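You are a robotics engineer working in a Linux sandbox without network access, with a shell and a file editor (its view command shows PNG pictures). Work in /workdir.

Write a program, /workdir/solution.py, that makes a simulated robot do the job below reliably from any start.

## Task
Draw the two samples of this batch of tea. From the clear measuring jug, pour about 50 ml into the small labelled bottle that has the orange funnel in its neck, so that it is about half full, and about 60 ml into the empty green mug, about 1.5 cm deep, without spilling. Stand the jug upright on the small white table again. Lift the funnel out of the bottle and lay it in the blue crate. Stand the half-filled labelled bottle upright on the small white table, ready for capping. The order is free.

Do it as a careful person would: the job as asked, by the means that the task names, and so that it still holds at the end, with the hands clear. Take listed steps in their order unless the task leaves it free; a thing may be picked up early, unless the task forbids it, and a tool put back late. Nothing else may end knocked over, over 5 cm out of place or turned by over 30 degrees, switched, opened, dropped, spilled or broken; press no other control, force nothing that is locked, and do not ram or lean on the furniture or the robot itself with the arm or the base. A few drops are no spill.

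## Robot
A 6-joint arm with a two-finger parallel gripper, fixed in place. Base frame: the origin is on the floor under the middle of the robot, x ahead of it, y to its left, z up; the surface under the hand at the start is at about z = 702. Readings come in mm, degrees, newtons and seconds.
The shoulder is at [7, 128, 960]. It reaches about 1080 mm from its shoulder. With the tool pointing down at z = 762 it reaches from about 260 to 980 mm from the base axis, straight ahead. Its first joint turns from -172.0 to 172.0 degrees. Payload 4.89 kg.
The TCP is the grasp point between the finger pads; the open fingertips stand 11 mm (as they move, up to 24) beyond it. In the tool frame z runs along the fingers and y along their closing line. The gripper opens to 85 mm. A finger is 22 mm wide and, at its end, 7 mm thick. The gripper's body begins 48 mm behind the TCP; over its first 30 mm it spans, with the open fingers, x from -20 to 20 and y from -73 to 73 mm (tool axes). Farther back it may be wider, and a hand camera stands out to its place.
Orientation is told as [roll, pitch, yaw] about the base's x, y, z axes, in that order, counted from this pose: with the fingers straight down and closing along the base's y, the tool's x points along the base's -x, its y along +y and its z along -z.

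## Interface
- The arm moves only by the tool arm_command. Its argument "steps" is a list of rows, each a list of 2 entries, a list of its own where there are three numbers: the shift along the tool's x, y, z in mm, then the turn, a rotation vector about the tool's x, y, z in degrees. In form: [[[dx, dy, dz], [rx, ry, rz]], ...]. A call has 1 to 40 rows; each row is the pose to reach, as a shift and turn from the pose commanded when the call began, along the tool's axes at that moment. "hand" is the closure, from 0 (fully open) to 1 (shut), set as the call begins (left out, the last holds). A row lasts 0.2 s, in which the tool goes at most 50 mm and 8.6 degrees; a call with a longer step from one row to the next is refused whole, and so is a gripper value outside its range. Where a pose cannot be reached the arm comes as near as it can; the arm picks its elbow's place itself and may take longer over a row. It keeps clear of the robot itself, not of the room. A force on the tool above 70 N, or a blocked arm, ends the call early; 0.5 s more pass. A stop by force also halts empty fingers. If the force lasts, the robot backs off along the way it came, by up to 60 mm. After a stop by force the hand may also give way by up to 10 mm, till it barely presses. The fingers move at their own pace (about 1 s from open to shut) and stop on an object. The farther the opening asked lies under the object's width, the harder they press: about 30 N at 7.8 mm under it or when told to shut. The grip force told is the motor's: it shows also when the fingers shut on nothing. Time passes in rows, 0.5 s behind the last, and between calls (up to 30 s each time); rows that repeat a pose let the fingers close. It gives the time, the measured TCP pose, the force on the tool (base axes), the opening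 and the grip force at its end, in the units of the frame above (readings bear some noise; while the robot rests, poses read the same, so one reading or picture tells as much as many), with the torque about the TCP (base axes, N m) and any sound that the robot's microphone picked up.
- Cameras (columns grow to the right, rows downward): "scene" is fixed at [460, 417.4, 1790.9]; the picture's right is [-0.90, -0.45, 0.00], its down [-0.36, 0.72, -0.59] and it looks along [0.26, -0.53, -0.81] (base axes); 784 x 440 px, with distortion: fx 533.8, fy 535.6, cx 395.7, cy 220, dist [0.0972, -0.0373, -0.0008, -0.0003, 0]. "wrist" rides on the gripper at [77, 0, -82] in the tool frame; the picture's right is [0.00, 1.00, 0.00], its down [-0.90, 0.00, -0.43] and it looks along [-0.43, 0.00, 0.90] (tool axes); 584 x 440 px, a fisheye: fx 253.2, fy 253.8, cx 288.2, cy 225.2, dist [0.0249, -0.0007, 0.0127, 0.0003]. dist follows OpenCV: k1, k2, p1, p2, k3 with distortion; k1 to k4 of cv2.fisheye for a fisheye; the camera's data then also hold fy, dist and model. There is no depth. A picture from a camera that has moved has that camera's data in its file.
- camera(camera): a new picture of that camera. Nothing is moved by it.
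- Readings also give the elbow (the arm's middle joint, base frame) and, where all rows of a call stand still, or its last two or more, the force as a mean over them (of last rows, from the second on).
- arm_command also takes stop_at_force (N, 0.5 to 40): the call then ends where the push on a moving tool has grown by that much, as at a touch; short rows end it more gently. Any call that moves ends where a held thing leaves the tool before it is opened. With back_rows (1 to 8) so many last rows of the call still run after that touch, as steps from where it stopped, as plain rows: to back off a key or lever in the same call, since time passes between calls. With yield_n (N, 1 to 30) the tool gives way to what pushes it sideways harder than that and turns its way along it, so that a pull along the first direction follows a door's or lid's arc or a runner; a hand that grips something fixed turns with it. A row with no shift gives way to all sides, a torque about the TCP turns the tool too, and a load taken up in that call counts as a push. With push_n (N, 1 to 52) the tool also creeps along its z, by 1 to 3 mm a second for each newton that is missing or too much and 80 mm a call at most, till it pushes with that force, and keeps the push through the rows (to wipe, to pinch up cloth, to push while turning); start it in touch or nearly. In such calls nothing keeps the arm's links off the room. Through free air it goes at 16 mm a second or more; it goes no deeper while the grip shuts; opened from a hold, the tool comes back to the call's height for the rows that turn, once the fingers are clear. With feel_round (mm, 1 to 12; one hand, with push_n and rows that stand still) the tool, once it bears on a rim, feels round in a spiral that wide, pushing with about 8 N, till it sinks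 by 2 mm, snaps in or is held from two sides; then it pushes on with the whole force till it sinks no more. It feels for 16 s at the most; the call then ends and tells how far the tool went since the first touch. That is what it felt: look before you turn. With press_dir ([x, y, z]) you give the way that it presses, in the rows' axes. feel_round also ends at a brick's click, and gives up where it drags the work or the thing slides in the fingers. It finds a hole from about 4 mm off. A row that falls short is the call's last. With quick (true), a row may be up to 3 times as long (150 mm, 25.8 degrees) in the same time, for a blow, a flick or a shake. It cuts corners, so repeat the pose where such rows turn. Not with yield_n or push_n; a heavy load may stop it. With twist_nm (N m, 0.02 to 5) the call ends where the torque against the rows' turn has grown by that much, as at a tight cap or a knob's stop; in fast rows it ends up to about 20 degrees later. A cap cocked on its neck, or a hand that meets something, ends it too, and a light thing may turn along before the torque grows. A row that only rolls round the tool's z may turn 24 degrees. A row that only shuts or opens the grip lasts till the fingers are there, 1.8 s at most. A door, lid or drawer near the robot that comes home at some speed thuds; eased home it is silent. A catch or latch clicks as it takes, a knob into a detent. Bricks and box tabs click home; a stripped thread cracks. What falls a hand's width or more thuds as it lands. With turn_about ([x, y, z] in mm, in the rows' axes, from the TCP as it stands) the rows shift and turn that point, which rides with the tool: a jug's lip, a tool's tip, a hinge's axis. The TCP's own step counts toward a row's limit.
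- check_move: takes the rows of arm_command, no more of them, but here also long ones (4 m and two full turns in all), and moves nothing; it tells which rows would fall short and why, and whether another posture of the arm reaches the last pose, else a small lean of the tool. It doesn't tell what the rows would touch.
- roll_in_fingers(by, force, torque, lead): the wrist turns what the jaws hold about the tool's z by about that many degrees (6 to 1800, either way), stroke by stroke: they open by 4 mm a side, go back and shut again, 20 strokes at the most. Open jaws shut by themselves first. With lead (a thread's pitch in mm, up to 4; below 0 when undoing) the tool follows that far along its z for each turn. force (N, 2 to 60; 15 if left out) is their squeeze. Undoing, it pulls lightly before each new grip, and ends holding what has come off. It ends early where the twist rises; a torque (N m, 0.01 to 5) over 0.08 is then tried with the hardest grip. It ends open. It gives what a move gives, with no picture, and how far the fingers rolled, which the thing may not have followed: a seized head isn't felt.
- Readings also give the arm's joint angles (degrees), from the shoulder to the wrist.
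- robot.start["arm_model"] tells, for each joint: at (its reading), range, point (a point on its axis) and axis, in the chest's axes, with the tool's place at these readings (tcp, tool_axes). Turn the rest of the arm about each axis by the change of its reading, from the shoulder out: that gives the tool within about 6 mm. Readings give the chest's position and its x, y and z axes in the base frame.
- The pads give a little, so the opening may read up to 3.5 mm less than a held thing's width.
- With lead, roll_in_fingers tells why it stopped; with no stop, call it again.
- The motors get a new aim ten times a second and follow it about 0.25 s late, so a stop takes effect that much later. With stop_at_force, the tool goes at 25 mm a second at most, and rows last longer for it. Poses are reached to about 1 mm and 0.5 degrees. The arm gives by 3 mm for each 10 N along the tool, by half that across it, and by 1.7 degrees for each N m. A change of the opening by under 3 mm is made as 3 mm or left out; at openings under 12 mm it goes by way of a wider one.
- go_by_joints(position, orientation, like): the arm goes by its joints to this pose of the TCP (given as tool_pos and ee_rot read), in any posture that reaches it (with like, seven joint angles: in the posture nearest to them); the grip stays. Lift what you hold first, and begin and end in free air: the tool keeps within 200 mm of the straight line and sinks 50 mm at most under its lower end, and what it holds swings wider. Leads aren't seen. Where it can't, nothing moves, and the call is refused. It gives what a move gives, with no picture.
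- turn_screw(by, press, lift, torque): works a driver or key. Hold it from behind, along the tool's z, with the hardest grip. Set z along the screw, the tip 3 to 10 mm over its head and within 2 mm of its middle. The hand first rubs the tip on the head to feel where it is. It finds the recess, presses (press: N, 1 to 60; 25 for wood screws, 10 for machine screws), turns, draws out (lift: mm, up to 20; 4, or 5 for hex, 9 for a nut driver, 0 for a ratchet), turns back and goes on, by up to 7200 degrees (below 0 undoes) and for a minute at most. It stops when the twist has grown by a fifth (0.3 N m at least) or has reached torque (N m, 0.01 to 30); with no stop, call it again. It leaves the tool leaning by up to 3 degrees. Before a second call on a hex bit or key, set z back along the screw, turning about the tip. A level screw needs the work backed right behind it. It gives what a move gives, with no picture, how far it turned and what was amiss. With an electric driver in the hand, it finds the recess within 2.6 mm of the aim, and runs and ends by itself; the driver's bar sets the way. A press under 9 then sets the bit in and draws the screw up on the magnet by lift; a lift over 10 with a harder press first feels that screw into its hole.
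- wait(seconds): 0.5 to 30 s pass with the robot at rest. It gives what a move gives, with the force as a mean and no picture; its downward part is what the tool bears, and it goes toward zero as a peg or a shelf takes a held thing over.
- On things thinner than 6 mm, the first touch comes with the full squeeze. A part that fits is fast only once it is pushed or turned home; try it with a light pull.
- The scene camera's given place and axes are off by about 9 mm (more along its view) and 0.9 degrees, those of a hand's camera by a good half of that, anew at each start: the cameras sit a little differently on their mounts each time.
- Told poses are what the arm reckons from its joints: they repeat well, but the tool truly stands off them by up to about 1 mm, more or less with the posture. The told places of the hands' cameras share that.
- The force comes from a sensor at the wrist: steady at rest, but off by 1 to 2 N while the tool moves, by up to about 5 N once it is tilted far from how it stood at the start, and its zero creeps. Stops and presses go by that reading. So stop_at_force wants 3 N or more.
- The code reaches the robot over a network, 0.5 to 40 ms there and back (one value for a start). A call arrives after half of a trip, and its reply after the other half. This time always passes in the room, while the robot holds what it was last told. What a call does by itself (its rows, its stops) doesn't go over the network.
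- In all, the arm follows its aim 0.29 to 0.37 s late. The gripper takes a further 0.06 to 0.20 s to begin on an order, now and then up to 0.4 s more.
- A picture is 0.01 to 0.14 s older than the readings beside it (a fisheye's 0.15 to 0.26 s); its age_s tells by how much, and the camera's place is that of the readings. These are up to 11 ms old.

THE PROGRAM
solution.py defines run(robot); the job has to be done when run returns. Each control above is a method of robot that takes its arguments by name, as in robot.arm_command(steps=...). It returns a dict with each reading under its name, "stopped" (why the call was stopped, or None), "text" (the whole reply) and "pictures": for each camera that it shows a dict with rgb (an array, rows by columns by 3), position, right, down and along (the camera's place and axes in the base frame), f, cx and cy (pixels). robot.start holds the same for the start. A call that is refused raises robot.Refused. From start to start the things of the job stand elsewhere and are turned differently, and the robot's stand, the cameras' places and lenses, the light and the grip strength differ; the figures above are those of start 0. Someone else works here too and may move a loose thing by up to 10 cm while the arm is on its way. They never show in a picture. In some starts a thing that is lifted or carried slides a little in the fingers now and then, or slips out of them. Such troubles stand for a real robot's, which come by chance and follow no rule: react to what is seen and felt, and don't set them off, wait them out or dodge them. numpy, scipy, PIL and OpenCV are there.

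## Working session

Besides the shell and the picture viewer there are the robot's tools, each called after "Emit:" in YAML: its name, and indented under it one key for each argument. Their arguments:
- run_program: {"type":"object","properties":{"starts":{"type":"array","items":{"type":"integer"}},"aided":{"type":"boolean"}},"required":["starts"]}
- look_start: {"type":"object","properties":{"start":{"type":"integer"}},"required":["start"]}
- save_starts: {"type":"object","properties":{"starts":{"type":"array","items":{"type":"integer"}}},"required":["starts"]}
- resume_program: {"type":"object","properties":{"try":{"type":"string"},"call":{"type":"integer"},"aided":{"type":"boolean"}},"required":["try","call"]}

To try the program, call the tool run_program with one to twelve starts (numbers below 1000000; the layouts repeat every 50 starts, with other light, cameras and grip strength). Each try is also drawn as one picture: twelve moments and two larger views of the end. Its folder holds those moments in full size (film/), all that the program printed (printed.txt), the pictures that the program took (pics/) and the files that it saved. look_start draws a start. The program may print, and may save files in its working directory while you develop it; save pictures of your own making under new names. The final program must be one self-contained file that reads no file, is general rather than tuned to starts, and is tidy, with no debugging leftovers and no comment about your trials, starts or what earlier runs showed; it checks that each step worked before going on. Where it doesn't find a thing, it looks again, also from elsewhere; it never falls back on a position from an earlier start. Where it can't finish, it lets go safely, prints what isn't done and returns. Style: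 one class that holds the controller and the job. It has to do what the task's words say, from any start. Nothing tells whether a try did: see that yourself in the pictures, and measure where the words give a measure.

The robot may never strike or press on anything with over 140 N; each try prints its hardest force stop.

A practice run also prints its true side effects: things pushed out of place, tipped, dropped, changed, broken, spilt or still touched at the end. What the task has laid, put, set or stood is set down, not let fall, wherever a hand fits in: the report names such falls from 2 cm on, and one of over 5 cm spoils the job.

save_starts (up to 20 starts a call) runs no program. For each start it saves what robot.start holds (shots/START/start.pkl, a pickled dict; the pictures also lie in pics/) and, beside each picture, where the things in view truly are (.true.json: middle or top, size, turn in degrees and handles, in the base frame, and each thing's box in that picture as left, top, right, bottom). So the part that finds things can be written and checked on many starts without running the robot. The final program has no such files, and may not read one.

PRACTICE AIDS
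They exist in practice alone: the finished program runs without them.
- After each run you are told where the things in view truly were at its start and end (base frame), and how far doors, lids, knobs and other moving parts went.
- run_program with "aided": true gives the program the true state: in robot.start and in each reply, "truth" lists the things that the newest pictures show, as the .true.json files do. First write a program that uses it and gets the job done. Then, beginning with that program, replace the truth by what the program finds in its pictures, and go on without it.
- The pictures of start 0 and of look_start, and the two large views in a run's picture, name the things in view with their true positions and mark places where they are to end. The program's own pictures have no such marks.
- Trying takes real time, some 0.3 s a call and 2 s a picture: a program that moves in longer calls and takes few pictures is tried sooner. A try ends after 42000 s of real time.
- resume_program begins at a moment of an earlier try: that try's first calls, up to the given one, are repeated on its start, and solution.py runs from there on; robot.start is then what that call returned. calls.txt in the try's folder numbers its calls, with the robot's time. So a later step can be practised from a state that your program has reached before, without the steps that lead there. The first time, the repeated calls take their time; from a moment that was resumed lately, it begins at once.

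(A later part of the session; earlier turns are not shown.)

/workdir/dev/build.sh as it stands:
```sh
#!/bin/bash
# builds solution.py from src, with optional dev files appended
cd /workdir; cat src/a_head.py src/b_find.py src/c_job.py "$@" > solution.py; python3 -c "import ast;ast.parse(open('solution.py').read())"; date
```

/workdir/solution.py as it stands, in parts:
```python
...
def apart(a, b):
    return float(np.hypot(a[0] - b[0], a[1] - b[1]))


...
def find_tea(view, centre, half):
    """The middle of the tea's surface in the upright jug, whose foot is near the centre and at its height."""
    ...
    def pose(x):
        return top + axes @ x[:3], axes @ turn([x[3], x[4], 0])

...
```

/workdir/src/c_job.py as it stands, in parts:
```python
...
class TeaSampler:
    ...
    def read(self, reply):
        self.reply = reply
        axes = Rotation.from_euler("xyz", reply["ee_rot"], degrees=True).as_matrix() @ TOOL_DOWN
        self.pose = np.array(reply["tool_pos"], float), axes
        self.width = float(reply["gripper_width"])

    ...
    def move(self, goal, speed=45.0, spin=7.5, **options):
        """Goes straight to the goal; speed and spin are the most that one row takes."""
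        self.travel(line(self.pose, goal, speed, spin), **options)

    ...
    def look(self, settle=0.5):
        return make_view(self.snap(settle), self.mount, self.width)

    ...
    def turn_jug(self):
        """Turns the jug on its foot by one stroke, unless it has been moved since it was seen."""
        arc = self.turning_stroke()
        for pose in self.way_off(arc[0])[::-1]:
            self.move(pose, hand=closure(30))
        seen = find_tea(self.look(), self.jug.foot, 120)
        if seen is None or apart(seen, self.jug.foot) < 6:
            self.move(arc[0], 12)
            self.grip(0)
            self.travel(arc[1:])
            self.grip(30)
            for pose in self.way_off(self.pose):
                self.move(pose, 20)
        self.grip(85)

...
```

```bash
cd /workdir && python3 - <<'E'
p='src/c_job.py'; s=open(p).read()
old='''        seen = find_tea(self.look(), self.jug.foot, 120)
        if seen is None or apart(seen, self.jug.foot) < 6:
            self.move(arc[0], 12)
'''
new='''        looks_in = self.pose[1][2, 0] > -0.1                    # leaning backward, the camera sees only the jug's wall
        seen = find_tea(self.look(), self.jug.foot, 120) if looks_in else None
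        if seen is None or apart(seen, self.jug.foot) < 6:
            self.move(arc[0], 12, stop_at_force=8)
'''
assert old in s
open(p,'w').write(s.replace(old,new))
E
dev/build.sh; awk 'length>120' solution.py; python3 -m pyflakes solution.py 2>&1 | head; grep -h stroke runs/045_*/log.txt; grep -n "#" solution.py | cut -c1-170
```

```text
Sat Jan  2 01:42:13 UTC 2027
python3.13: No module named pyflakes
26.6   stroke 104.0 170.7 19.9
55.1   stroke 110.2 177.3 19.9
83.8   stroke 183.9 248.6 -19.9
26.5   stroke 103.7 170.6 19.9
54.9   stroke 124.9 184.7 19.9
83.7   stroke 185.5 252.7 -19.9
27.3   stroke 104.1 170.9 19.9
56.7   stroke 112.6 178.5 19.9
86.2   stroke 183.6 244.7 -19.9
103.6   stroke 183.9 244.7 -19.9
32.5   stroke 106.5 207.1 19.9
64.1   stroke 146.0 247.8 -0.0
26.9   stroke 105.8 205.3 19.9
57.9   stroke 190.2 239.5 -19.9
90.5   stroke 214.0 241.3 -19.9
122.7   stroke 121.9 152.2 19.9
26.2   stroke 103.0 201.4 19.9
56.0   stroke 163.3 211.6 0.0
85.2   stroke 101.8 151.7 19.9
16:CAMERA = np.array([77.0, 0.0, -82.0])                  # the wrist camera in the tool frame
19:# Sizes of the things; heights count from a thing's own foot, profiles are (radius, height).
21:TABLE_HEIGHT = 247.0                                   # the small white table
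27:JUG_GRIP = np.array([-63.0, 0.0, 97.0])                # the TCP's place on the handle
29:FUNNEL_PROFILE = np.array([(39.5, 151)], float)        # as it sits in the bottle
36:# ---------------------------------------------------------------- geometry
169:# ---------------------------------------------------------------- pictures
383:# ---------------------------------------------------------------- finding things
569:            and turn_between(axes, fit[2])[1] > -26]                  # a circle looks the same tipped far backward
638:# flare: slope of the wall that has the rim's colour; rock: how far the rim may tilt;
639:# sample: what the jug gives up for it, with the drops that stay behind; back: the lip's place behind the middle.
646:# ---------------------------------------------------------------- the job
648:# Outlines for keeping clear: the hand and wrist in the tool frame, the things about their own feet.
662:# Grips: the lean of the fingers; the jug's lift, and how far it may sag and swing; the TCP's height on the bottle.
665:FUNNEL_LEAN, FUNNEL_PINCH = -35.0, (68.5, (69.5, 80.0))         # across its rim: the opening asked, the widths read
667:# Where to search, as (middle, half size), and from where, as (camera's place, heading, lean).
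685:        self.places = {}                # what stands on the bench: a rim's middle, or a point on the thing's axis
687:        self.held = None                # the thing in the fingers: name, width, and foot and axes in the tool frame
688:        self.left_at = {}               # where the fingers last let go of each thing, or lost it
689:        self.volume = None              # tea in the jug
690:        self.aims = {}                  # tea that is to stay in the jug once a vessel has its sample
691:        self.lag = 0.0                  # ml by which pours have stayed behind their aim
692:        self.flaws = []                 # what went wrong for good, told at the end
694:    # ------------------------------------------------------------ moving
774:    # ------------------------------------------------------------ gripping
835:    # ------------------------------------------------------------ looking
887:    # ------------------------------------------------------------ taking the jug
953:        looks_in = self.pose[1][2, 0] > -0.1                    # leaning backward, the camera sees only the jug's wall
986:        self.jug.foot[0] += np.clip(self.table.front + 75 - self.jug.foot[0], 0, 25)     # to go back well off the edge
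1037:    # ------------------------------------------------------------ pouring
1051:        fall = 27 if lip[0] < self.table.front - 55 else 45         # the camera has to pass over the table's edge
1194:    # ------------------------------------------------------------ the funnel
1262:        if funnel.heading is not None:                                      # the pads turn the funnel into their line
1318:    # ------------------------------------------------------------ the bottle
1362:            spot = spot + [7, 0, 0]                                         # the edge deserves the wider berth
1378:    # ------------------------------------------------------------ the whole job
1447:            tidying = self.work(tidying[::-1])                  # the bottle may be in the way of a fallen funnel
```

```bash
cd /workdir && cat src/a_head.py
```

```text
"""Draws two samples of tea from a measuring jug, clears the funnel away and stands the bottle ready for capping.

Lengths are in mm, angles in degrees, volumes in ml. A pose is a pair (position, axes) in the base frame.
"""
import re
from types import SimpleNamespace

import cv2
import numpy as np
from scipy.ndimage import map_coordinates
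from scipy.optimize import least_squares
from scipy.spatial.transform import Rotation

UP = np.array([0.0, 0.0, 1.0])
TOOL_DOWN = np.diag([-1.0, 1.0, -1.0])
CAMERA = np.array([77.0, 0.0, -82.0])                  # the wrist camera in the tool frame
FIRST_JOINT, WRIST_OFFSET, WRIST_LENGTH = np.array([60.0, 0.0, 0.0]), 133.0, 242.0

# Sizes of the things; heights count from a thing's own foot, profiles are (radius, height).
BENCH_Z = 702.0
TABLE_HEIGHT = 247.0                                   # the small white table
JUG_HEIGHT, JUG_RIM, JUG_LIP = 120.0, 49.0, 56.0
JUG_BORE, JUG_TAPER, JUG_FLOOR = 37.0, 0.078, 2.0
JUG_FRONT = np.array([(56, 120), (46.5, 95), (38.5, 0), (-38.5, 0)], float)
JUG_HANDLE = np.array([(57, 111), (63, 111), (69, 111), (75, 110), (80, 107), (83, 104), (85, 101), (87, 97),
                       (88, 93), (88, 89)], float)
JUG_GRIP = np.array([-63.0, 0.0, 97.0])                # the TCP's place on the handle
MUG_PROFILE = np.array([(39, 95), (62, 85), (71, 77), (77, 62)], float)
FUNNEL_PROFILE = np.array([(39.5, 151)], float)        # as it sits in the bottle
FUNNEL_RIM, FUNNEL_LENGTH, FUNNEL_LYING = 37.5, 74.0, 66.0
FUNNEL_SHAPE = np.array([(5, 0), (8, 32), (37.5, 70), (38.5, 74)])
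BOTTLE_PROFILE = np.array([(19.5, 2), (19.5, 21), (19.5, 40), (19.5, 59), (19.5, 80), (11.5, 108)])
CRATE_HEIGHT, CRATE_FLOOR, CRATE_WALL, CRATE_HALF = 85.0, 12.0, 19.0, np.array([135.0, 100.0])


# ---------------------------------------------------------------- geometry

def turn(vector):
    return Rotation.from_rotvec(np.asarray(vector, float), degrees=True).as_matrix()


def turn_between(a, b):
    """Rotation vector, in the axes a, that takes a to b."""
    return Rotation.from_matrix(a.T @ b).as_rotvec(degrees=True)


def way(heading):
    a = np.radians(heading)
    return np.stack([np.cos(a), np.sin(a), np.zeros_like(a)], -1)


def bearing(vector):
    return float(np.degrees(np.arctan2(vector[1], vector[0])))


def wrap(angle):
    return (angle + 180.0) % 360.0 - 180.0


def at_height(point, z):
    return np.array([point[0], point[1], z], float)


def apart(a, b):
    return float(np.hypot(a[0] - b[0], a[1] - b[1]))


def circle(radius, first=0.0, last=360.0, count=72):
    return radius * way(np.linspace(first, last, count, endpoint=False))


def tool_axes(heading, lean):
    """Tool with its camera side toward the heading and its fingers leaning that way from straight down."""
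    return turn([0, 0, heading]) @ turn([0, -lean, 0]) @ np.diag([1.0, -1.0, -1.0])


def jug_axes(heading, tilt=0.0):
    """Jug with its spout (its x) toward the heading, tipped forward."""
    return turn([0, 0, heading]) @ turn([0, tilt, 0])


def camera_pose(position, heading, lean):
    """The tool's pose that puts the wrist camera there."""
    axes = tool_axes(heading, lean)
    return np.asarray(position, float) - axes @ CAMERA, axes


def drawn_back(pose, distance):
    return pose[0] - pose[1][:, 2] * distance, pose[1]


def raised(pose, height):
    return pose[0] + UP * height, pose[1]


def arm_heading(position):
    """Heading of the arm's plane at this place. The last joint cannot turn the camera side through it."""
    return bearing(position - FIRST_JOINT) - np.degrees(np.arcsin(min(WRIST_OFFSET / apart(position, FIRST_JOINT), 1)))


def tool_heading(pose):
    """Heading of the tool's camera side, counted so that a turn between two such headings suits the last joint."""
    dead = arm_heading(pose[0])
    return dead + (bearing(pose[1][:, 1]) + 90 - dead) % 360


def between(start, goal, shares):
    """Poses on the straight way from start to goal."""
    first, last = tool_heading(start), tool_heading(goal)
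    rest = turn([0, 0, -first]) @ start[1]
    bend = turn_between(rest, turn([0, 0, -last]) @ goal[1])
    return [(start[0] + (goal[0] - start[0]) * s, turn([0, 0, first + (last - first) * s]) @ rest @ turn(bend * s))
            for s in shares]


def eased(rows):
    """Shares of a move that starts and ends gently and whose longest step is 1 / rows."""
    count = int(np.ceil(rows))
    slope = min(count, 4)
    steps = np.convolve(np.ones(count), np.ones(slope))
    return np.cumsum(steps) / steps.sum()


def line(start, goal, speed, spin):
    """The rows of an eased, straight move whose steps keep to that shift and turn."""
    quarters = between(start, goal, np.linspace(0, 1, 5))
    angle = sum(np.linalg.norm(turn_between(a[1], b[1])) for a, b in zip(quarters, quarters[1:]))
    return between(start, goal, eased(max(np.linalg.norm(goal[0] - start[0]) / speed, angle / spin, 1)))


def closure(opening):
    return float(np.clip(1 - opening / 85.0, 0, 1))


def level_volume(depth):
    def cube(z):
        return (JUG_BORE + JUG_TAPER * z) ** 3
    return np.pi * (cube(depth) - cube(JUG_FLOOR)) / (3 * JUG_TAPER) / 1000


def level_depth(volume):
    depths = np.arange(JUG_FLOOR, JUG_HEIGHT)
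    return np.interp(volume, level_volume(depths), depths)


def brim_tilt(volume):
    """Tilt at which that much tea just reaches the lip."""
    tilts = np.arange(5.0, 89.0, 0.5)
    z = np.arange(JUG_FLOOR + 0.25, JUG_HEIGHT, 0.5)
    r = JUG_BORE + JUG_TAPER * z
    c = np.clip(((z - JUG_HEIGHT) / np.tan(np.radians(tilts))[:, None] + JUG_LIP - 1) / r, -1, 1)
    held = (r * r * (np.arccos(c) - c * np.sqrt(1 - c * c))).sum(1) * 0.5 / 1000
    return float(np.interp(-volume, -held, tilts))


def pour_tilt(volume, amount):
    """Tilt at which a brisk pour gives that amount: 7.1 ml a degree past the brim, later from a full jug."""
    return brim_tilt(volume) + 1.0 + amount / 7.1 + max(volume - 300, 0) / 75


def lip_height(profile, tilt, back, margin=4.0):
    """Lowest height of the lip, so far back from a vessel's middle, at which the tipped jug clears that vessel."""
    outline = np.vstack([np.linspace(a, b, 40) for a, b in zip(JUG_FRONT, JUG_FRONT[1:])]) - JUG_FRONT[0]
    x, _, z = (np.insert(outline, 1, 0, axis=1) @ jug_axes(0, tilt).T).T
    top = np.interp(back - x - margin, *profile.T, right=0.0)
    return float((top + margin - z).max())


# ---------------------------------------------------------------- pictures

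def make_view(picture, mount, opening=85.0):
    """A fisheye picture with its camera. mount corrects the told camera place; clear masks the lens's edge and hand."""
    u, _, v = np.linalg.svd(np.column_stack([picture["right"], picture["down"], picture["along"]]))
    axes = u @ v
    row, column = np.ogrid[:picture["rgb"].shape[0], :picture["rgb"].shape[1]]
    across, down = np.abs(column - picture["cx"]), row - picture["cy"]
    finger = across - 2.0 * opening / 2
    hand = ((down > 25) & (finger > -22) & (finger < 55)) | ((down > 72) & (finger > -22)) | (down > 145)
    return SimpleNamespace(
        rgb=picture["rgb"], origin=np.asarray(picture["position"], float) + axes @ mount[:3],
        axes=axes @ turn(mount[3:6]), focal=np.array([picture["f"], picture["fy"]]),
        middle=np.array([picture["cx"], picture["cy"]]), dist=np.asarray(picture["dist"], float)[:4],
        clear=((np.hypot(across, down) < 275) & (row > 2) & ~hand).astype(np.uint8))


def project(view, points):
    q = (np.asarray(points, float) - view.origin) @ view.axes
    r = np.hypot(q[..., 0], q[..., 1]) + 1e-9
    t = np.arctan2(r, q[..., 2])
    k, s = view.dist, np.minimum(t, 1.3) ** 2
    t = t * (1 + s * (k[0] + s * (k[1] + s * (k[2] + s * k[3]))))
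    return q[..., :2] * (t / r)[..., None] * view.focal + view.middle


def onto_height(view, pixels, z):
    """Where the rays through these pixels meet a level plane."""
    flat = (np.asarray(pixels, float).reshape(-1, 1, 2) - view.middle) / view.focal
    flat = cv2.fisheye.undistortPoints(flat, np.eye(3), view.dist).reshape(-1, 2)
    rays = np.column_stack([flat, np.ones(len(flat))]) @ view.axes.T
    return view.origin + rays * ((z - view.origin[2]) / rays[:, 2])[:, None]


def in_sight(view, pixels):
    return map_coordinates(view.clear, [pixels[..., 1], pixels[..., 0]], order=0) > 0


def hide(view, points):
    """Masks what lies behind the convex body with these corners."""
    cv2.fillConvexPoly(view.clear, cv2.convexHull(project(view, points).round().astype(np.int32)), 0)


def plan_view(view, image, z, centre, half, step):
    """The image laid flat on a level plane: flat[row, column] shows grid[row, column] where seen[row, column]."""
    xs, ys = (np.arange(c - h, c + h, step) for c, h in zip(centre[:2], np.broadcast_to(half, 2)))
    grid = np.stack([*np.meshgrid(xs, ys), np.full((len(ys), len(xs)), z)], -1)
    pixels = project(view, grid).astype(np.float32)
    return cv2.remap(image, pixels[..., 0], pixels[..., 1], cv2.INTER_LINEAR), grid, in_sight(view, pixels)


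def smooth(image, sigma=0.8):
    return cv2.GaussianBlur(image.astype(np.float32), (0, 0), sigma)


def sample(image, pixels):
    return map_coordinates(image, [pixels[..., 1], pixels[..., 0]], order=1, mode="nearest")


def ramp(value, low, high):
    return np.clip((value - low) / (high - low), 0, 1)


def colours(view):
    return np.moveaxis(smooth(view.rgb), 2, 0)


def paleness(view):
    return smooth(view.rgb.min(2), 0.7)


def lightness(view):
    return np.log(paleness(view) + 15)


def whiteness(view):
    low, high = paleness(view), smooth(view.rgb.max(2), 0.7)
    return low / (high + 10) + 0.5 * np.log(low + 15)


def warmth(view):
    r, _, b = colours(view)
    return r - b


def orangeness(view):
    r, g, b = colours(view)
    hue = (g - b) / np.maximum(r - b, 1)
    return ramp((r - b) / (r + 10), 0.35, 0.6) * ramp(hue, 0.08, 0.2) * ramp(-hue, -0.8, -0.62) * ramp(r, 25, 50)


def blueness(view):
    r, g, b = colours(view)
    return ramp((b - r) / (b + 8), 0.28, 0.42) * ramp((b - g) / (b + 8), 0.12, 0.25)


def redness(view):
    r, g, _ = colours(view)
    return ramp((r - g) / (r + 10), 0.08, 0.3)


def tint(view):
    """The faint blue of clear plastic."""
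    r, g, b = colours(view)
    blue = (b - (r + g) / 2) / (b + 20)
    return np.where(blue > 0.25, -0.1, blue).astype(np.float32)


def outward(pixels):
    """Unit normals of a convex curve."""
    along = np.gradient(pixels, axis=0)
    normals = np.column_stack([along[:, 1], -along[:, 0]]) / np.linalg.norm(along, axis=1)[:, None]
    return normals * np.sign(((pixels - pixels.mean(0)) * normals).sum())


def nearest_edges(image, pixels, normals, reach):
    """The steepest fall of the image along each normal: its pixel and its strength."""
    offsets = np.arange(-reach - 1, reach + 1.01, 0.5)
    profile = sample(image, pixels[:, None] + normals[:, None] * offsets[None, :, None])
    fall = profile[:, :-3] - profile[:, 3:]
    i, rows = np.clip(fall.argmax(1), 1, fall.shape[1] - 2), np.arange(len(fall))
    a, b, c = fall[rows, i - 1], fall[rows, i], fall[rows, i + 1]
    shift = offsets[i] + 0.75 + 0.5 * np.clip(0.5 * (a - c) / np.minimum(a - 2 * b + c, -1e-6), -1, 1)
    return pixels + normals * shift[:, None], b


def fit_curve(view, image, curve, guess, reaches, stiffness=0.0, usable=None):
    """Moves curve(x) onto the edge where the image falls outward. Gives x and the share of the seen curve that fits."""
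    x = guess = np.asarray(guess, float)
    share = 0.0
    for reach in reaches:
        pixels = project(view, curve(x))
        normals = outward(pixels)
        edges, strength = nearest_edges(image, pixels, normals, reach)
        seen = in_sight(view, pixels) if usable is None else usable(curve(x))
        if seen.sum() < 12:
            return x, 0.0
        weight = seen * np.sqrt(np.clip(strength / max(np.percentile(strength[seen], 60), 8.0), 0, 1))

        def miss(y):
            return ((project(view, curve(y)) - edges) * normals).sum(1)

        x = least_squares(lambda y: np.r_[miss(y) * weight, (y - guess) * stiffness], x,
                          loss="cauchy", f_scale=max(0.4, reach / 5), max_nfev=15).x
        share = float(((np.abs(miss(x)) < 0.7) & (weight > 0.45))[seen].mean())
    return x, share


def find_discs(view, image, z, radius, centre, half, count=1):
    """Level discs at height z that stand out of the image nearly all round, as (contrast, middle), best first."""
    step = 3.0
    flat, grid, seen = plan_view(view, image, z, centre, np.add(half, radius + 9), step)
    flat, seen = smooth(flat, 0.6), seen.astype(np.float32)

    def shifted(source, offset):
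        move = np.array([[1, 0, -offset[0] / step], [0, 1, -offset[1] / step]])
        return cv2.warpAffine(source, move, source.shape[::-1])

    contrast = [(shifted(flat, d * (radius - 3)) - shifted(flat, d * (radius + 6))) * shifted(seen, d * (radius + 6))
                for d in circle(1.0, count=20)]
    score = np.sort(contrast, axis=0)[6] * 0.75 + np.clip(contrast, -0.5, 0.5).mean(0) * 0.25
    found = []
    for _ in range(count):
        row, column = np.unravel_index(score.argmax(), score.shape)
        found.append((float(score[row, column]), grid[row, column]))
        cv2.circle(score, (int(column), int(row)), int(radius / step), 0, -1)
    return found


def cloth_matches(views, z, slack):
    """Pixels that show the same bit of the cloth's pattern, for each pair of views."""
    step, patch = 2.0, 22
    edge, flats = patch + slack, []
    for view in views:
        flat, grid, seen = plan_view(view, view.rgb, z, (500, -80), (400, 560), step)
        plain = plan_view(view, blueness(view) + orangeness(view), z, (500, -80), (400, 560), step)[0] > 0.7
        flats.append((smooth(flat, 0.7) - smooth(flat, 8), seen & (smooth(plain, 3) < 0.5)))
    for i, j in zip(*np.triu_indices(len(views), 1)):
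        both = cv2.erode((flats[i][1] & flats[j][1]).astype(np.uint8), np.ones((2 * patch, 2 * patch)))
        pairs = []
        for r, c in np.argwhere(both[edge:-edge:24, edge:-edge:24]) * 24 + edge:
            score = cv2.matchTemplate(flats[j][0][r - edge:r + edge + 1, c - edge:c + edge + 1],
                                      flats[i][0][r - patch:r + patch + 1, c - patch:c + patch + 1],
                                      cv2.TM_CCOEFF_NORMED)
            _, best, _, (u, v) = cv2.minMaxLoc(score)
            if best > 0.6 and min(u, v) > 0 and max(u, v) < 2 * slack:
                fine = [0.5 * (a - b) / (a - 2 * best + b - 1e-9)
                        for a, b in (score[v, [u - 1, u + 1]], score[[v - 1, v + 1], u])]
                pairs.append([grid[r, c], grid[r, c] + step * np.r_[np.add(fine, (u, v)) - slack, 0]])
        if pairs:
            yield i, j, project(views[i], np.array(pairs)[:, 0]), project(views[j], np.array(pairs)[:, 1])


def calibrate(pictures):
    """The wrist camera's true mount and the bench's height, from the cloth as several pictures show it."""
    x = np.zeros(7)
    for slack, scale in ((22, 1.5), (5, 0.6)):
        views = [make_view(p, x) for p in pictures]
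        matches = list(cloth_matches(views, BENCH_Z + x[6], slack))
        if sum(len(m[2]) for m in matches) < 40:
            return None
        told = [make_view(p, np.zeros(6)) for p in pictures]

        def miss(y):
            for view, given in zip(views, told):
                view.origin, view.axes = given.origin + given.axes @ y[:3], given.axes @ turn(y[3:6])
            z = BENCH_Z + y[6]
            gaps = np.vstack([onto_height(views[i], a, z) - onto_height(views[j], b, z) for i, j, a, b in matches])
            return np.r_[gaps[:, :2].ravel(), y * [0.1, 0.1, 0.1, 0.5, 0.5, 0.5, 10.0]]

        x = least_squares(miss, x, loss="soft_l1", f_scale=scale, x_scale=[5, 5, 5, 0.5, 0.5, 0.5, 1]).x
    return x[:6], BENCH_Z + x[6]
```

Emit:
run_program:
  starts: [9001,9105,9210,9317,9421,9525,9630,9734,9842,9947,10013,10136]
  aided: false

```text
start 9001: the program ran to its end; ended at 242 s after 155 calls; force stops 0; side effects: none; picture: runs/046_start9001/film.png
truly, at the start (base frame, mm): measuring jug middle [907.0, 81.0, 1009.0], turned 10.0 degrees; labelled sample bottle middle [570.0, -100.0, 756.0], turned -90.0 degrees; tasting mug middle [349.0, -39.0, 749.0], turned 109.0 degrees; white lap table top [965.0, -100.0, 949.0], turned -90.0 degrees; small orange funnel middle [570.0, -100.0, 815.0], turned -90.0 degrees; crate top [526.0, -325.0, 714.0], turned -86.0 degrees
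truly, at the end (base frame, mm): measuring jug middle [907.0, 82.0, 1009.0], turned 8.0 degrees; labelled sample bottle middle [865.0, -288.0, 1003.0], turned -103.0 degrees; tasting mug middle [349.0, -39.0, 749.0], turned 109.0 degrees; white lap table top [965.0, -100.0, 949.0], turned -90.0 degrees; small orange funnel middle [494.0, -311.0, 735.0], turned -89.0 degrees; crate top [526.0, -325.0, 714.0], turned -86.0 degrees; white screw cap middle [927.0, -259.0, 956.0], turned -30.0 degrees; open tea bottle middle [890.0, -105.0, 1003.0], turned 50.0 degrees; white screw cap middle [927.0, -220.0, 956.0], turned 120.0 degrees; white screw cap middle [942.0, -186.0, 956.0], turned -90.0 degrees; white screw cap middle [1025.0, -207.0, 1053.0], turned 145.0 degrees; white screw cap middle [1038.0, -260.0, 1053.0], turned -168.0 degrees; white screw cap middle [1024.0, -162.0, 1053.0], turned 98.0 degrees; open tea bottle middle [892.0, -5.0, 1003.0], turned -20.0 degrees; small tea bottle middle [1025.0, -207.0, 1003.0], turned 145.0 degrees; white lap table middle [956.0, -101.0, 932.0], turned -90.0 degrees
truly, parts that move: right table leg turns from 0 (shut) to 99 (open) degrees: -0 at the start, -0 to -0 on the way, -0 at the end
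Poured 63 ml into the mug.
Poured 53 ml into the funnel.
The job is done.

start 9105: the program ran to its end; ended at 295 s after 174 calls; force stops 0; side effects: none; picture: runs/046_start9105/film.png
truly, at the start (base frame, mm): measuring jug middle [879.0, 186.0, 1009.0], turned 180.0 degrees; labelled sample bottle middle [570.0, 0.0, 756.0], turned -90.0 degrees; tasting mug middle [406.0, 217.0, 749.0], turned -74.0 degrees; white lap table top [965.0, 0.0, 949.0], turned -90.0 degrees; small orange funnel middle [570.0, 0.0, 815.0], turned -90.0 degrees; crate top [584.0, -262.0, 714.0], turned 19.0 degrees
truly, at the end (base frame, mm): measuring jug middle [868.0, 177.0, 1009.0], turned 21.0 degrees; labelled sample bottle middle [868.0, -186.0, 1003.0], turned -146.0 degrees; tasting mug middle [406.0, 217.0, 749.0], turned -74.0 degrees; white lap table top [965.0, 0.0, 949.0], turned -90.0 degrees; small orange funnel middle [555.0, -228.0, 735.0], turned -128.0 degrees; crate top [584.0, -262.0, 714.0], turned 19.0 degrees; white screw cap middle [927.0, -159.0, 956.0], turned -30.0 degrees; white screw cap middle [927.0, -120.0, 956.0], turned 120.0 degrees; open tea bottle middle [890.0, -5.0, 1003.0], turned 50.0 degrees; white screw cap middle [942.0, -86.0, 956.0], turned -90.0 degrees; white screw cap middle [1025.0, -107.0, 1053.0], turned 145.0 degrees; white screw cap middle [1038.0, -160.0, 1053.0], turned -168.0 degrees; white screw cap middle [1024.0, -62.0, 1053.0], turned 98.0 degrees; small tea bottle middle [1025.0, -107.0, 1003.0], turned 145.0 degrees; open tea bottle middle [892.0, 95.0, 1003.0], turned -20.0 degrees; small tea bottle middle [1038.0, -160.0, 1003.0], turned -168.0 degrees
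truly, parts that move: left table leg turns from 0 (shut) to 99 (open) degrees: -0 at the start, -0 to -0 on the way, -0 at the end; right table leg turns from 0 (shut) to 99 (open) degrees: -0 at the start, -0 to -0 on the way, -0 at the end
Poured 59 ml into the mug.
Poured 58 ml into the funnel.
The job is done.

start 9210: the program ran to its end; ended at 300 s after 196 calls; force stops 0; side effects: none; picture: runs/046_start9210/film.png
truly, at the start (base frame, mm): measuring jug middle [907.0, 131.0, 1009.0], turned 10.0 degrees; labelled sample bottle middle [570.0, -50.0, 756.0], turned -90.0 degrees; tasting mug middle [403.0, 71.0, 749.0], turned 124.0 degrees; white lap table top [965.0, -50.0, 949.0], turned -90.0 degrees; small orange funnel middle [570.0, -50.0, 815.0], turned -90.0 degrees; crate top [565.0, -410.0, 714.0], turned 50.0 degrees
truly, at the end (base frame, mm): measuring jug middle [912.0, 131.0, 1009.0], turned 11.0 degrees; labelled sample bottle middle [863.0, -233.0, 1003.0], turned -135.0 degrees; tasting mug middle [403.0, 71.0, 749.0], turned 124.0 degrees; white lap table top [965.0, -50.0, 949.0], turned -90.0 degrees; small orange funnel middle [541.0, -379.0, 735.0], turned -149.0 degrees; white screw cap middle [927.0, -209.0, 956.0], turned -30.0 degrees; open tea bottle middle [890.0, -55.0, 1003.0], turned 50.0 degrees; white screw cap middle [927.0, -170.0, 956.0], turned 120.0 degrees; white screw cap middle [942.0, -136.0, 956.0], turned -90.0 degrees; white screw cap middle [1025.0, -157.0, 1053.0], turned 145.0 degrees; white screw cap middle [1038.0, -210.0, 1053.0], turned -168.0 degrees; white screw cap middle [1024.0, -112.0, 1053.0], turned 98.0 degrees; open tea bottle middle [892.0, 45.0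, 1003.0], turned -20.0 degrees; small tea bottle middle [1025.0, -157.0, 1003.0], turned 145.0 degrees; white lap table middle [956.0, -51.0, 932.0], turned -90.0 degrees; small tea bottle middle [1038.0, -210.0, 1003.0], turned -168.0 degrees
truly, parts that move: left table leg turns from 0 (shut) to 99 (open) degrees: -0 at the start, -0 to -0 on the way, -0 at the end
Poured 96 ml into the mug.
Trouble: the jug has slid in the fingers.
Poured 47 ml into the funnel.
Not done: keep to the measure for the mug.

start 9317: the program ran to its end; ended at 304 s after 181 calls; force stops 0; side effects: none; picture: runs/046_start9317/film.png
truly, at the start (base frame, mm): measuring jug middle [874.0, 146.0, 1009.0], turned 179.0 degrees; labelled sample bottle middle [570.0, -50.0, 756.0], turned -90.0 degrees; tasting mug middle [342.0, -18.0, 749.0], turned -108.0 degrees; white lap table top [965.0, -50.0, 949.0], turned -90.0 degrees; small orange funnel middle [570.0, -50.0, 815.0], turned -90.0 degrees; crate top [515.0, -359.0, 714.0], turned 7.0 degrees; open tea bottle middle [890.0, -55.0, 1003.0], turned 50.0 degrees; open tea bottle middle [892.0, 45.0, 1003.0], turned -20.0 degrees
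truly, at the end (base frame, mm): measuring jug middle [866.0, 141.0, 1009.0], turned 20.0 degrees; labelled sample bottle middle [864.0, -231.0, 1003.0], turned -140.0 degrees; tasting mug middle [342.0, -18.0, 749.0], turned -108.0 degrees; white lap table top [965.0, -50.0, 949.0], turned -90.0 degrees; small orange funnel middle [482.0, -328.0, 735.0], turned -131.0 degrees; crate top [515.0, -359.0, 714.0], turned 7.0 degrees; white screw cap middle [927.0, -209.0, 956.0], turned -30.0 degrees; open tea bottle middle [890.0, -55.0, 1003.0], turned 50.0 degrees; white screw cap middle [927.0, -170.0, 956.0], turned 120.0 degrees; white screw cap middle [942.0, -136.0, 956.0], turned -90.0 degrees; white screw cap middle [1025.0, -157.0, 1053.0], turned 145.0 degrees; white screw cap middle [1038.0, -210.0, 1053.0], turned -168.0 degrees; open tea bottle middle [892.0, 45.0, 1003.0], turned -20.0 degrees; white screw cap middle [1024.0, -112.0, 1053.0], turned 98.0 degrees; small tea bottle middle [1025.0, -157.0, 1003.0], turned 145.0 degrees; white lap table middle [956.0, -51.0, 932.0], turned -90.0 degrees
truly, parts that move: right table leg turns from 0 (shut) to 99 (open) degrees: -0 at the start, -0 to -0 on the way, -0 at the end
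Poured 61 ml into the mug.
Poured 55 ml into the funnel.
The job is done.

start 9421: the program ran to its end; ended at 226 s after 135 calls; force stops 0; side effects: none; picture: runs/046_start9421/film.png
truly, at the start (base frame, mm): measuring jug middle [957.0, 131.0, 1009.0], turned 10.0 degrees; labelled sample bottle middle [620.0, -50.0, 756.0], turned -90.0 degrees; tasting mug middle [452.0, -37.0, 749.0], turned 84.0 degrees; white lap table top [1015.0, -50.0, 949.0], turned -90.0 degrees; small orange funnel middle [620.0, -50.0, 815.0], turned -90.0 degrees; crate top [462.0, -313.0, 714.0], turned -19.0 degrees
truly, at the end (base frame, mm): measuring jug middle [959.0, 131.0, 1009.0], turned 10.0 degrees; labelled sample bottle middle [910.0, -222.0, 1003.0], turned -134.0 degrees; tasting mug middle [452.0, -37.0, 749.0], turned 85.0 degrees; white lap table top [1015.0, -50.0, 949.0], turned -90.0 degrees; small orange funnel middle [431.0, -348.0, 735.0], turned -37.0 degrees; open tea bottle middle [940.0, -55.0, 1003.0], turned 50.0 degrees; white screw cap middle [977.0, -209.0, 956.0], turned -30.0 degrees; white screw cap middle [977.0, -170.0, 956.0], turned 120.0 degrees; white screw cap middle [992.0, -136.0, 956.0], turned -90.0 degrees; white screw cap middle [1075.0, -157.0, 1053.0], turned 145.0 degrees; open tea bottle middle [942.0, 45.0, 1003.0], turned -20.0 degrees; white screw cap middle [1088.0, -210.0, 1053.0], turned -168.0 degrees; white screw cap middle [1074.0, -112.0, 1053.0], turned 98.0 degrees; small tea bottle middle [1075.0, -157.0, 1003.0], turned 145.0 degrees; white lap table middle [1006.0, -51.0, 932.0], turned -90.0 degrees; small tea bottle middle [1088.0, -210.0, 1003.0], turned -168.0 degrees
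truly, parts that move: right table leg turns from 0 (shut) to 99 (open) degrees: -0 at the start, -0 to -0 on the way, -0 at the end; left table leg turns from 0 (shut) to 99 (open) degrees: -0 at the start, -0 to -0 on the way, -0 at the end
Poured 63 ml into the mug.
Poured 50 ml into the funnel.
The job is done.

start 9525: the program ran to its end; ended at 309 s after 187 calls; force stops 0; side effects: none; picture: runs/046_start9525/film.png
truly, at the start (base frame, mm): measuring jug middle [909.0, 132.0, 1009.0], turned -180.0 degrees; labelled sample bottle middle [570.0, -50.0, 756.0], turned -90.0 degrees; tasting mug middle [478.0, 154.0, 749.0], turned 64.0 degrees; white lap table top [965.0, -50.0, 949.0], turned -90.0 degrees; small orange funnel middle [570.0, -50.0, 815.0], turned -90.0 degrees; crate top [384.0, -206.0, 714.0], turned -99.0 degrees; open tea bottle middle [892.0, 45.0, 1003.0], turned -20.0 degrees
truly, at the end (base frame, mm): measuring jug middle [872.0, 132.0, 1009.0], turned 19.0 degrees; labelled sample bottle middle [862.0, -231.0, 1003.0], turned -138.0 degrees; tasting mug middle [478.0, 154.0, 749.0], turned 64.0 degrees; white lap table top [965.0, -50.0, 949.0], turned -90.0 degrees; small orange funnel middle [352.0, -176.0, 735.0], turned -119.0 degrees; white screw cap middle [927.0, -209.0, 956.0], turned -30.0 degrees; open tea bottle middle [890.0, -55.0, 1003.0], turned 50.0 degrees; white screw cap middle [927.0, -170.0, 956.0], turned 120.0 degrees; white screw cap middle [942.0, -136.0, 956.0], turned -90.0 degrees; white screw cap middle [1025.0, -157.0, 1053.0], turned 145.0 degrees; white screw cap middle [1038.0, -210.0, 1053.0], turned -168.0 degrees; white screw cap middle [1024.0, -112.0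, 1053.0], turned 98.0 degrees; open tea bottle middle [892.0, 45.0, 1003.0], turned -20.0 degrees; small tea bottle middle [1025.0, -157.0, 1003.0], turned 145.0 degrees; white lap table middle [956.0, -51.0, 932.0], turned -90.0 degrees; small tea bottle middle [1038.0, -210.0, 1003.0], turned -168.0 degrees
truly, parts that move: left table leg turns from 0 (shut) to 99 (open) degrees: -0 at the start, -0 to -0 on the way, -0 at the end; right table leg turns from 0 (shut) to 99 (open) degrees: -0 at the start, -0 to -0 on the way, -0 at the end
Poured 62 ml into the mug.
Poured 58 ml into the funnel.
The job is done.

start 9630: the program ran to its end; ended at 252 s after 159 calls; force stops 0; side effects: none; picture: runs/046_start9630/film.png
truly, at the start (base frame, mm): measuring jug middle [907.0, 131.0, 1009.0], turned 10.0 degrees; labelled sample bottle middle [570.0, -50.0, 756.0], turned -90.0 degrees; tasting mug middle [578.0, 183.0, 749.0], turned 10.0 degrees; white lap table top [965.0, -50.0, 949.0], turned -90.0 degrees; small orange funnel middle [570.0, -50.0, 815.0], turned -90.0 degrees; crate top [544.0, -364.0, 714.0], turned 134.0 degrees; open tea bottle middle [892.0, 45.0, 1003.0], turned -20.0 degrees; open tea bottle middle [890.0, -55.0, 1003.0], turned 50.0 degrees
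truly, at the end (base frame, mm): measuring jug middle [910.0, 131.0, 1009.0], turned 10.0 degrees; labelled sample bottle middle [866.0, -241.0, 1003.0], turned -150.0 degrees; tasting mug middle [578.0, 183.0, 749.0], turned 10.0 degrees; white lap table top [965.0, -50.0, 949.0], turned -90.0 degrees; small orange funnel middle [513.0, -382.0, 735.0], turned -66.0 degrees; crate top [544.0, -364.0, 714.0], turned 134.0 degrees; white screw cap middle [927.0, -209.0, 956.0], turned -30.0 degrees; white screw cap middle [927.0, -170.0, 956.0], turned 120.0 degrees; open tea bottle middle [890.0, -55.0, 1003.0], turned 50.0 degrees; white screw cap middle [942.0, -136.0, 956.0], turned -90.0 degrees; white screw cap middle [1025.0, -157.0, 1053.0], turned 145.0 degrees; white screw cap middle [1038.0, -210.0, 1053.0], turned -168.0 degrees; white screw cap middle [1024.0, -112.0, 1053.0], turned 98.0 degrees; small tea bottle middle [1025.0, -157.0, 1003.0], turned 145.0 degrees; open tea bottle middle [892.0, 45.0, 1003.0], turned -20.0 degrees; small tea bottle middle [1038.0, -210.0, 1003.0], turned -168.0 degrees
truly, parts that move: right table leg turns from 0 (shut) to 99 (open) degrees: -0 at the start, -0 to -0 on the way, -0 at the end
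Poured 63 ml into the mug.
Poured 52 ml into the funnel.
Trouble: the jug bears too early to be level.
The job is done.

start 9734: the program ran to its end; ended at 230 s after 135 calls; force stops 0; side effects: none; picture: runs/046_start9734/film.png
truly, at the start (base frame, mm): measuring jug middle [907.0, 181.0, 1009.0], turned 10.0 degrees; labelled sample bottle middle [570.0, 0.0, 756.0], turned -90.0 degrees; tasting mug middle [620.0, 147.0, 749.0], turned -141.0 degrees; white lap table top [965.0, 0.0, 949.0], turned -90.0 degrees; small orange funnel middle [570.0, 0.0, 815.0], turned -90.0 degrees; crate top [408.0, -340.0, 714.0], turned -53.0 degrees
truly, at the end (base frame, mm): measuring jug middle [909.0, 181.0, 1009.0], turned 10.0 degrees; labelled sample bottle middle [864.0, -183.0, 1003.0], turned -138.0 degrees; tasting mug middle [620.0, 147.0, 749.0], turned -141.0 degrees; white lap table top [965.0, 0.0, 949.0], turned -90.0 degrees; small orange funnel middle [383.0, -374.0, 735.0], turned -16.0 degrees; crate top [408.0, -340.0, 714.0], turned -53.0 degrees; white screw cap middle [927.0, -159.0, 956.0], turned -30.0 degrees; white screw cap middle [927.0, -120.0, 956.0], turned 120.0 degrees; open tea bottle middle [890.0, -5.0, 1003.0], turned 50.0 degrees; white screw cap middle [942.0, -86.0, 956.0], turned -90.0 degrees; white screw cap middle [1025.0, -107.0, 1053.0], turned 145.0 degrees; white screw cap middle [1038.0, -160.0, 1053.0], turned -168.0 degrees; white screw cap middle [1024.0, -62.0, 1053.0], turned 98.0 degrees; open tea bottle middle [892.0, 95.0, 1003.0], turned -20.0 degrees; small tea bottle middle [1025.0, -107.0, 1003.0], turned 145.0 degrees; small tea bottle middle [1038.0, -160.0, 1003.0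], turned -168.0 degrees
truly, parts that move: left table leg turns from 0 (shut) to 99 (open) degrees: -0 at the start, -0 to -0 on the way, -0 at the end; right table leg turns from 0 (shut) to 99 (open) degrees: -0 at the start, -0 to -0 on the way, -0 at the end
Poured 61 ml into the mug.
Poured 53 ml into the funnel.
The job is done.

start 9842: the program ran to its end; ended at 331 s after 206 calls; force stops 0; side effects: none; picture: runs/046_start9842/film.png
truly, at the start (base frame, mm): measuring jug middle [937.0, 137.0, 1009.0], turned 177.0 degrees; labelled sample bottle middle [620.0, -50.0, 756.0], turned -90.0 degrees; tasting mug middle [678.0, 197.0, 749.0], turned -9.0 degrees; white lap table top [1015.0, -50.0, 949.0], turned -90.0 degrees; small orange funnel middle [620.0, -50.0, 815.0], turned -90.0 degrees; crate top [552.0, -353.0, 714.0], turned -22.0 degrees; open tea bottle middle [940.0, -55.0, 1003.0], turned 50.0 degrees
truly, at the end (base frame, mm): measuring jug middle [917.0, 134.0, 1009.0], turned 20.0 degrees; labelled sample bottle middle [914.0, -221.0, 1003.0], turned -135.0 degrees; tasting mug middle [678.0, 197.0, 749.0], turned -9.0 degrees; white lap table top [1015.0, -50.0, 949.0], turned -90.0 degrees; small orange funnel middle [522.0, -386.0, 735.0], turned -44.0 degrees; crate top [552.0, -353.0, 714.0], turned -22.0 degrees; open tea bottle middle [940.0, -55.0, 1003.0], turned 50.0 degrees; white screw cap middle [977.0, -209.0, 956.0], turned -30.0 degrees; white screw cap middle [977.0, -170.0, 956.0], turned 120.0 degrees; white screw cap middle [992.0, -136.0, 956.0], turned -90.0 degrees; white screw cap middle [1075.0, -157.0, 1053.0], turned 145.0 degrees; open tea bottle middle [942.0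, 45.0, 1003.0], turned -20.0 degrees; white screw cap middle [1088.0, -210.0, 1053.0], turned -168.0 degrees; white screw cap middle [1074.0, -112.0, 1053.0], turned 98.0 degrees; small tea bottle middle [1075.0, -157.0, 1003.0], turned 145.0 degrees; white lap table middle [1006.0, -51.0, 932.0], turned -90.0 degrees
truly, parts that move: left table leg turns from 0 (shut) to 99 (open) degrees: -0 at the start, -0 to -0 on the way, -0 at the end; phone side button slides from 0 (shut) to 1 (open) mm: -0 at the start, -0 to -0 on the way, -0 at the end; right table leg turns from 0 (shut) to 99 (open) degrees: -0 at the start, -0 to -0 on the way, -0 at the end
Poured 67 ml into the mug.
Poured 54 ml into the funnel.
Trouble: the jug bears too early to be level.
The job is done.

start 9947: the program ran to its end; ended at 245 s after 151 calls; force stops 0; side effects: none; picture: runs/046_start9947/film.png
truly, at the start (base frame, mm): measuring jug middle [907.0, 181.0, 1009.0], turned 10.0 degrees; labelled sample bottle middle [570.0, 0.0, 756.0], turned -90.0 degrees; tasting mug middle [506.0, 195.0, 749.0], turned -5.0 degrees; white lap table top [965.0, 0.0, 949.0], turned -90.0 degrees; small orange funnel middle [570.0, 0.0, 815.0], turned -90.0 degrees; crate top [427.0, -220.0, 714.0], turned -125.0 degrees
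truly, at the end (base frame, mm): measuring jug middle [908.0, 182.0, 1009.0], turned 11.0 degrees; labelled sample bottle middle [863.0, -182.0, 1003.0], turned -138.0 degrees; tasting mug middle [506.0, 195.0, 749.0], turned -5.0 degrees; white lap table top [965.0, 0.0, 949.0], turned -90.0 degrees; small orange funnel middle [401.0, -186.0, 735.0], turned -150.0 degrees; crate top [427.0, -220.0, 714.0], turned -125.0 degrees; white screw cap middle [927.0, -159.0, 956.0], turned -30.0 degrees; white screw cap middle [927.0, -120.0, 956.0], turned 120.0 degrees; open tea bottle middle [890.0, -5.0, 1003.0], turned 50.0 degrees; white screw cap middle [942.0, -86.0, 956.0], turned -90.0 degrees; white screw cap middle [1025.0, -107.0, 1053.0], turned 145.0 degrees; white screw cap middle [1038.0, -160.0, 1053.0], turned -168.0 degrees; white screw cap middle [1024.0, -62.0, 1053.0], turned 98.0 degrees; open tea bottle middle [892.0, 95.0, 1003.0], turned -20.0 degrees; small tea bottle middle [1025.0, -107.0, 1003.0], turned 145.0 degrees; small tea bottle middle [1038.0, -160.0, 1003.0], turned -168.0 degrees
truly, parts that move: left table leg turns from 0 (shut) to 99 (open) degrees: -0 at the start, -0 to -0 on the way, -0 at the end; phone side button slides from 0 (shut) to 1 (open) mm: -0 at the start, -0 to -0 on the way, -0 at the end; right table leg turns from 0 (shut) to 99 (open) degrees: -0 at the start, -0 to -0 on the way, -0 at the end
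Poured 64 ml into the mug.
Poured 52 ml into the funnel.
The job is done.

start 10013: the program ran to its end; ended at 230 s after 143 calls; force stops 0; side effects: none; picture: runs/046_start10013/film.png
truly, at the start (base frame, mm): measuring jug middle [907.0, 81.0, 1009.0], turned 10.0 degrees; labelled sample bottle middle [570.0, -100.0, 756.0], turned -90.0 degrees; tasting mug middle [382.0, 0.0, 749.0], turned 85.0 degrees; white lap table top [965.0, -100.0, 949.0], turned -90.0 degrees; small orange funnel middle [570.0, -100.0, 815.0], turned -90.0 degrees; crate top [374.0, -508.0, 714.0], turned 74.0 degrees
truly, at the end (base frame, mm): measuring jug middle [909.0, 81.0, 1009.0], turned 10.0 degrees; labelled sample bottle middle [864.0, -288.0, 1003.0], turned -132.0 degrees; tasting mug middle [382.0, 0.0, 749.0], turned 85.0 degrees; white lap table top [965.0, -100.0, 949.0], turned -90.0 degrees; small orange funnel middle [345.0, -480.0, 735.0], turned -121.0 degrees; crate top [374.0, -508.0, 714.0], turned 74.0 degrees; white screw cap middle [927.0, -259.0, 956.0], turned -30.0 degrees; open tea bottle middle [890.0, -105.0, 1003.0], turned 50.0 degrees; white screw cap middle [927.0, -220.0, 956.0], turned 120.0 degrees; white screw cap middle [942.0, -186.0, 956.0], turned -90.0 degrees; white screw cap middle [1025.0, -207.0, 1053.0], turned 145.0 degrees; white screw cap middle [1038.0, -260.0, 1053.0], turned -168.0 degrees; white screw cap middle [1024.0, -162.0, 1053.0], turned 98.0 degrees; open tea bottle middle [892.0, -5.0, 1003.0], turned -20.0 degrees; small tea bottle middle [1025.0, -207.0, 1003.0], turned 145.0 degrees; white lap table middle [956.0, -101.0, 932.0], turned -90.0 degrees
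truly, parts that move: left table leg turns from 0 (shut) to 99 (open) degrees: -0 at the start, -0 to -0 on the way, -0 at the end; right table leg turns from 0 (shut) to 99 (open) degrees: -0 at the start, -0 to -0 on the way, -0 at the end
Poured 63 ml into the mug.
Poured 53 ml into the funnel.
The job is done.

start 10136: the program ran to its end; ended at 227 s after 137 calls; force stops 0; side effects: none; picture: runs/046_start10136/film.png
truly, at the start (base frame, mm): measuring jug middle [957.0, 81.0, 1009.0], turned 10.0 degrees; labelled sample bottle middle [620.0, -100.0, 756.0], turned -90.0 degrees; tasting mug middle [825.0, 91.0, 749.0], turned -45.0 degrees; white lap table top [1015.0, -100.0, 949.0], turned -90.0 degrees; small orange funnel middle [620.0, -100.0, 815.0], turned -90.0 degrees; crate top [594.0, -545.0, 714.0], turned -5.0 degrees
truly, at the end (base frame, mm): measuring jug middle [959.0, 82.0, 1009.0], turned 10.0 degrees; labelled sample bottle middle [918.0, -288.0, 1003.0], turned -134.0 degrees; tasting mug middle [825.0, 91.0, 749.0], turned -45.0 degrees; white lap table top [1015.0, -100.0, 949.0], turned -90.0 degrees; small orange funnel middle [566.0, -576.0, 735.0], turned -24.0 degrees; crate top [594.0, -545.0, 714.0], turned -5.0 degrees; white screw cap middle [977.0, -259.0, 956.0], turned -30.0 degrees; open tea bottle middle [940.0, -105.0, 1003.0], turned 50.0 degrees; white screw cap middle [977.0, -220.0, 956.0], turned 120.0 degrees; white screw cap middle [992.0, -186.0, 956.0], turned -90.0 degrees; white screw cap middle [1075.0, -207.0, 1053.0], turned 145.0 degrees; white screw cap middle [1088.0, -260.0, 1053.0], turned -168.0 degrees; white screw cap middle [1074.0, -162.0, 1053.0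], turned 98.0 degrees; open tea bottle middle [942.0, -5.0, 1003.0], turned -20.0 degrees; small tea bottle middle [1075.0, -207.0, 1003.0], turned 145.0 degrees; white lap table middle [1006.0, -101.0, 932.0], turned -90.0 degrees
truly, parts that move: left table leg turns from 0 (shut) to 99 (open) degrees: -0 at the start, -0 to -0 on the way, -0 at the end; phone side button slides from 0 (shut) to 1 (open) mm: -0 at the start, -0 to -0 on the way, -0 at the end; right table leg turns from 0 (shut) to 99 (open) degrees: -0 at the start, -0 to -0 on the way, -0 at the end
Poured 67 ml into the mug.
Poured 51 ml into the funnel.
The job is done.
```

```bash
cd /workdir && cp solution.py dev/final_candidate.py && rm -rf dev/src_046 && cp -r src dev/src_046; ls runs/046_start9210 runs/046_start9210/pics | head -80; cut -c1-220 runs/046_start9210/calls.txt | sed -n 1,90p; cat dev/off.py
```

```text
runs/046_start9210:
calls.txt
film
film.png
pics
printed.txt
solution.py

runs/046_start9210/pics:
000_scene.json
000_scene.png
000_wrist.json
000_wrist.png
002_wrist.json
002_wrist.png
005_wrist.json
005_wrist.png
009_wrist.json
009_wrist.png
013_wrist.json
013_wrist.png
017_wrist.json
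017_wrist.png
020_wrist.json
020_wrist.png
024_wrist.json
024_wrist.png
028_wrist.json
028_wrist.png
037_wrist.json
037_wrist.png
041_wrist.json
041_wrist.png
046_wrist.json
046_wrist.png
051_wrist.json
051_wrist.png
057_wrist.json
057_wrist.png
067_wrist.json
067_wrist.png
072_wrist.json
072_wrist.png
077_wrist.json
077_wrist.png
084_wrist.json
084_wrist.png
087_wrist.json
087_wrist.png
091_wrist.json
091_wrist.png
102_wrist.json
102_wrist.png
106_wrist.json
106_wrist.png
109_wrist.json
109_wrist.png
112_wrist.json
112_wrist.png
117_wrist.json
117_wrist.png
120_wrist.json
120_wrist.png
124_wrist.json
124_wrist.png
128_wrist.json
128_wrist.png
136_wrist.json
136_wrist.png
139_wrist.json
139_wrist.png
144_wrist.json
144_wrist.png
149_wrist.json
149_wrist.png
154_wrist.json
154_wrist.png
163_wrist.json
163_wrist.png
166_wrist.json
1 1.0 s wait
2 1.0 s camera
3 3.4 s arm_command
4 4.4 s wait
5 4.4 s camera
6 7.8 s arm_command
7 8.8 s wait
8 8.8 s camera
9 12.2 s arm_command
10 13.2 s wait
11 13.2 s camera
12 18.8 s arm_command
13 19.8 s wait
14 19.8 s camera
15 21.8 s arm_command
16 22.8 s wait
17 22.8 s camera
18 24.1 s arm_command
19 25.1 s wait
20 25.1 s camera
21 25.4 s check_move
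22 26.7 s arm_command
23 27.7 s wait
24 27.7 s camera
25 30.1 s arm_command
26 31.9 s arm_command
27 33.5 s arm_command
28 35.2 s arm_command
29 37.5 s arm_command
30 38.5 s wait
31 38.5 s camera
32 42.2 s arm_command
33 43.2 s wait
34 43.3 s camera
35 43.7 s check_move
36 47.3 s arm_command
37 49.0 s wait
38 49.0 s camera
39 49.5 s check_move
40 52.9 s arm_command
41 54.5 s wait
42 54.5 s camera
43 55.1 s check_move
44 57.5 s arm_command
45 60.9 s arm_command
46 62.1 s wait
47 62.1 s camera
48 66.3 s arm_command
49 67.8 s wait
50 71.4 s arm_command
51 71.4 s check_move
52 75.2 s arm_command
53 76.9 s wait
54 76.9 s camera
55 77.4 s check_move
56 83.0 s arm_command
57 84.7 s wait
58 84.7 s camera
59 85.2 s check_move
60 88.0 s arm_command
61 89.7 s wait
62 89.7 s camera
63 90.3 s check_move
64 96.9 s arm_command
65 101.1 s arm_command
66 102.3 s wait
67 102.3 s camera
68 105.9 s arm_command
69 106.9 s wait
70 106.9 s camera
71 111.0 s arm_command
72 112.0 s wait
73 112.0 s camera
74 113.6 s arm_command
75 117.0 s arm_command
76 121.2 s arm_command
77 122.0 s arm_command
78 124.5 s arm_command
79 126.4 s arm_command
80 128.6 s arm_command
81 129.6 s wait
82 129.6 s camera
83 131.9 s arm_command
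84 132.9 s wait
85 132.9 s camera
86 134.3 s arm_command
87 135.3 s wait
88 135.3 s camera
89 136.2 s arm_command
90 137.2 s wait
import sys,pickle,glob,time,json
exec(open('/workdir/src/a_head.py').read()+open('/workdir/src/b_find.py').read())
np.set_printoptions(precision=1,suppress=True)
L=lambda f:pickle.load(open(f,'rb'))
def pic(f):
    p=json.load(open(f.replace('.png','.json'))); p['rgb']=cv2.imread(f)[:,:,::-1].copy(); return p
def pics(run): return sorted(glob.glob(f'/workdir/runs/{run}/pics/*wrist.png'))
def mount(run):
    t=''.join(open(f).read() for f in glob.glob(f'/workdir/runs/{run}/printed.txt')+glob.glob(f'/workdir/runs/{run}/**/log.txt',recursive=True)); m=re.search(r'survey \[([^\]]*)\]',t); return np.array(m.group(1).split(),float)
def tr(p,n):
    for t in p['truth']:
        if t['name']==n: return t
def tool_of(p):
    u,_,v=np.linalg.svd(np.column_stack([p['right'],p['down'],p['along']])); A=u@v
    C=np.column_stack([[0,1,0],[-0.90,0,-0.43],[-0.43,0,0.90]]); u,_,v=np.linalg.svd(C); C=u@v
    T=A@C.T; return np.array(p['position'])-T@CAMERA,T
def timed(run):
    ts=[0.]+[float(l.split()[1]) for l in open(f'/workdir/runs/{run}/calls.txt') if l.split()[-1]=='camera']
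    return list(zip(ts,pics(run)))
def held_pics(run):
    ev=[(float(l.split()[0]),l.split()[1]) for l in open(f'/workdir/runs/{run}/log.txt') if ' take jug' in l or ' down jug' in l]
    for t,f in timed(run):
        e=[k for s,k in ev if s<t]
        if e and e[-1]=='take': yield t,f
```

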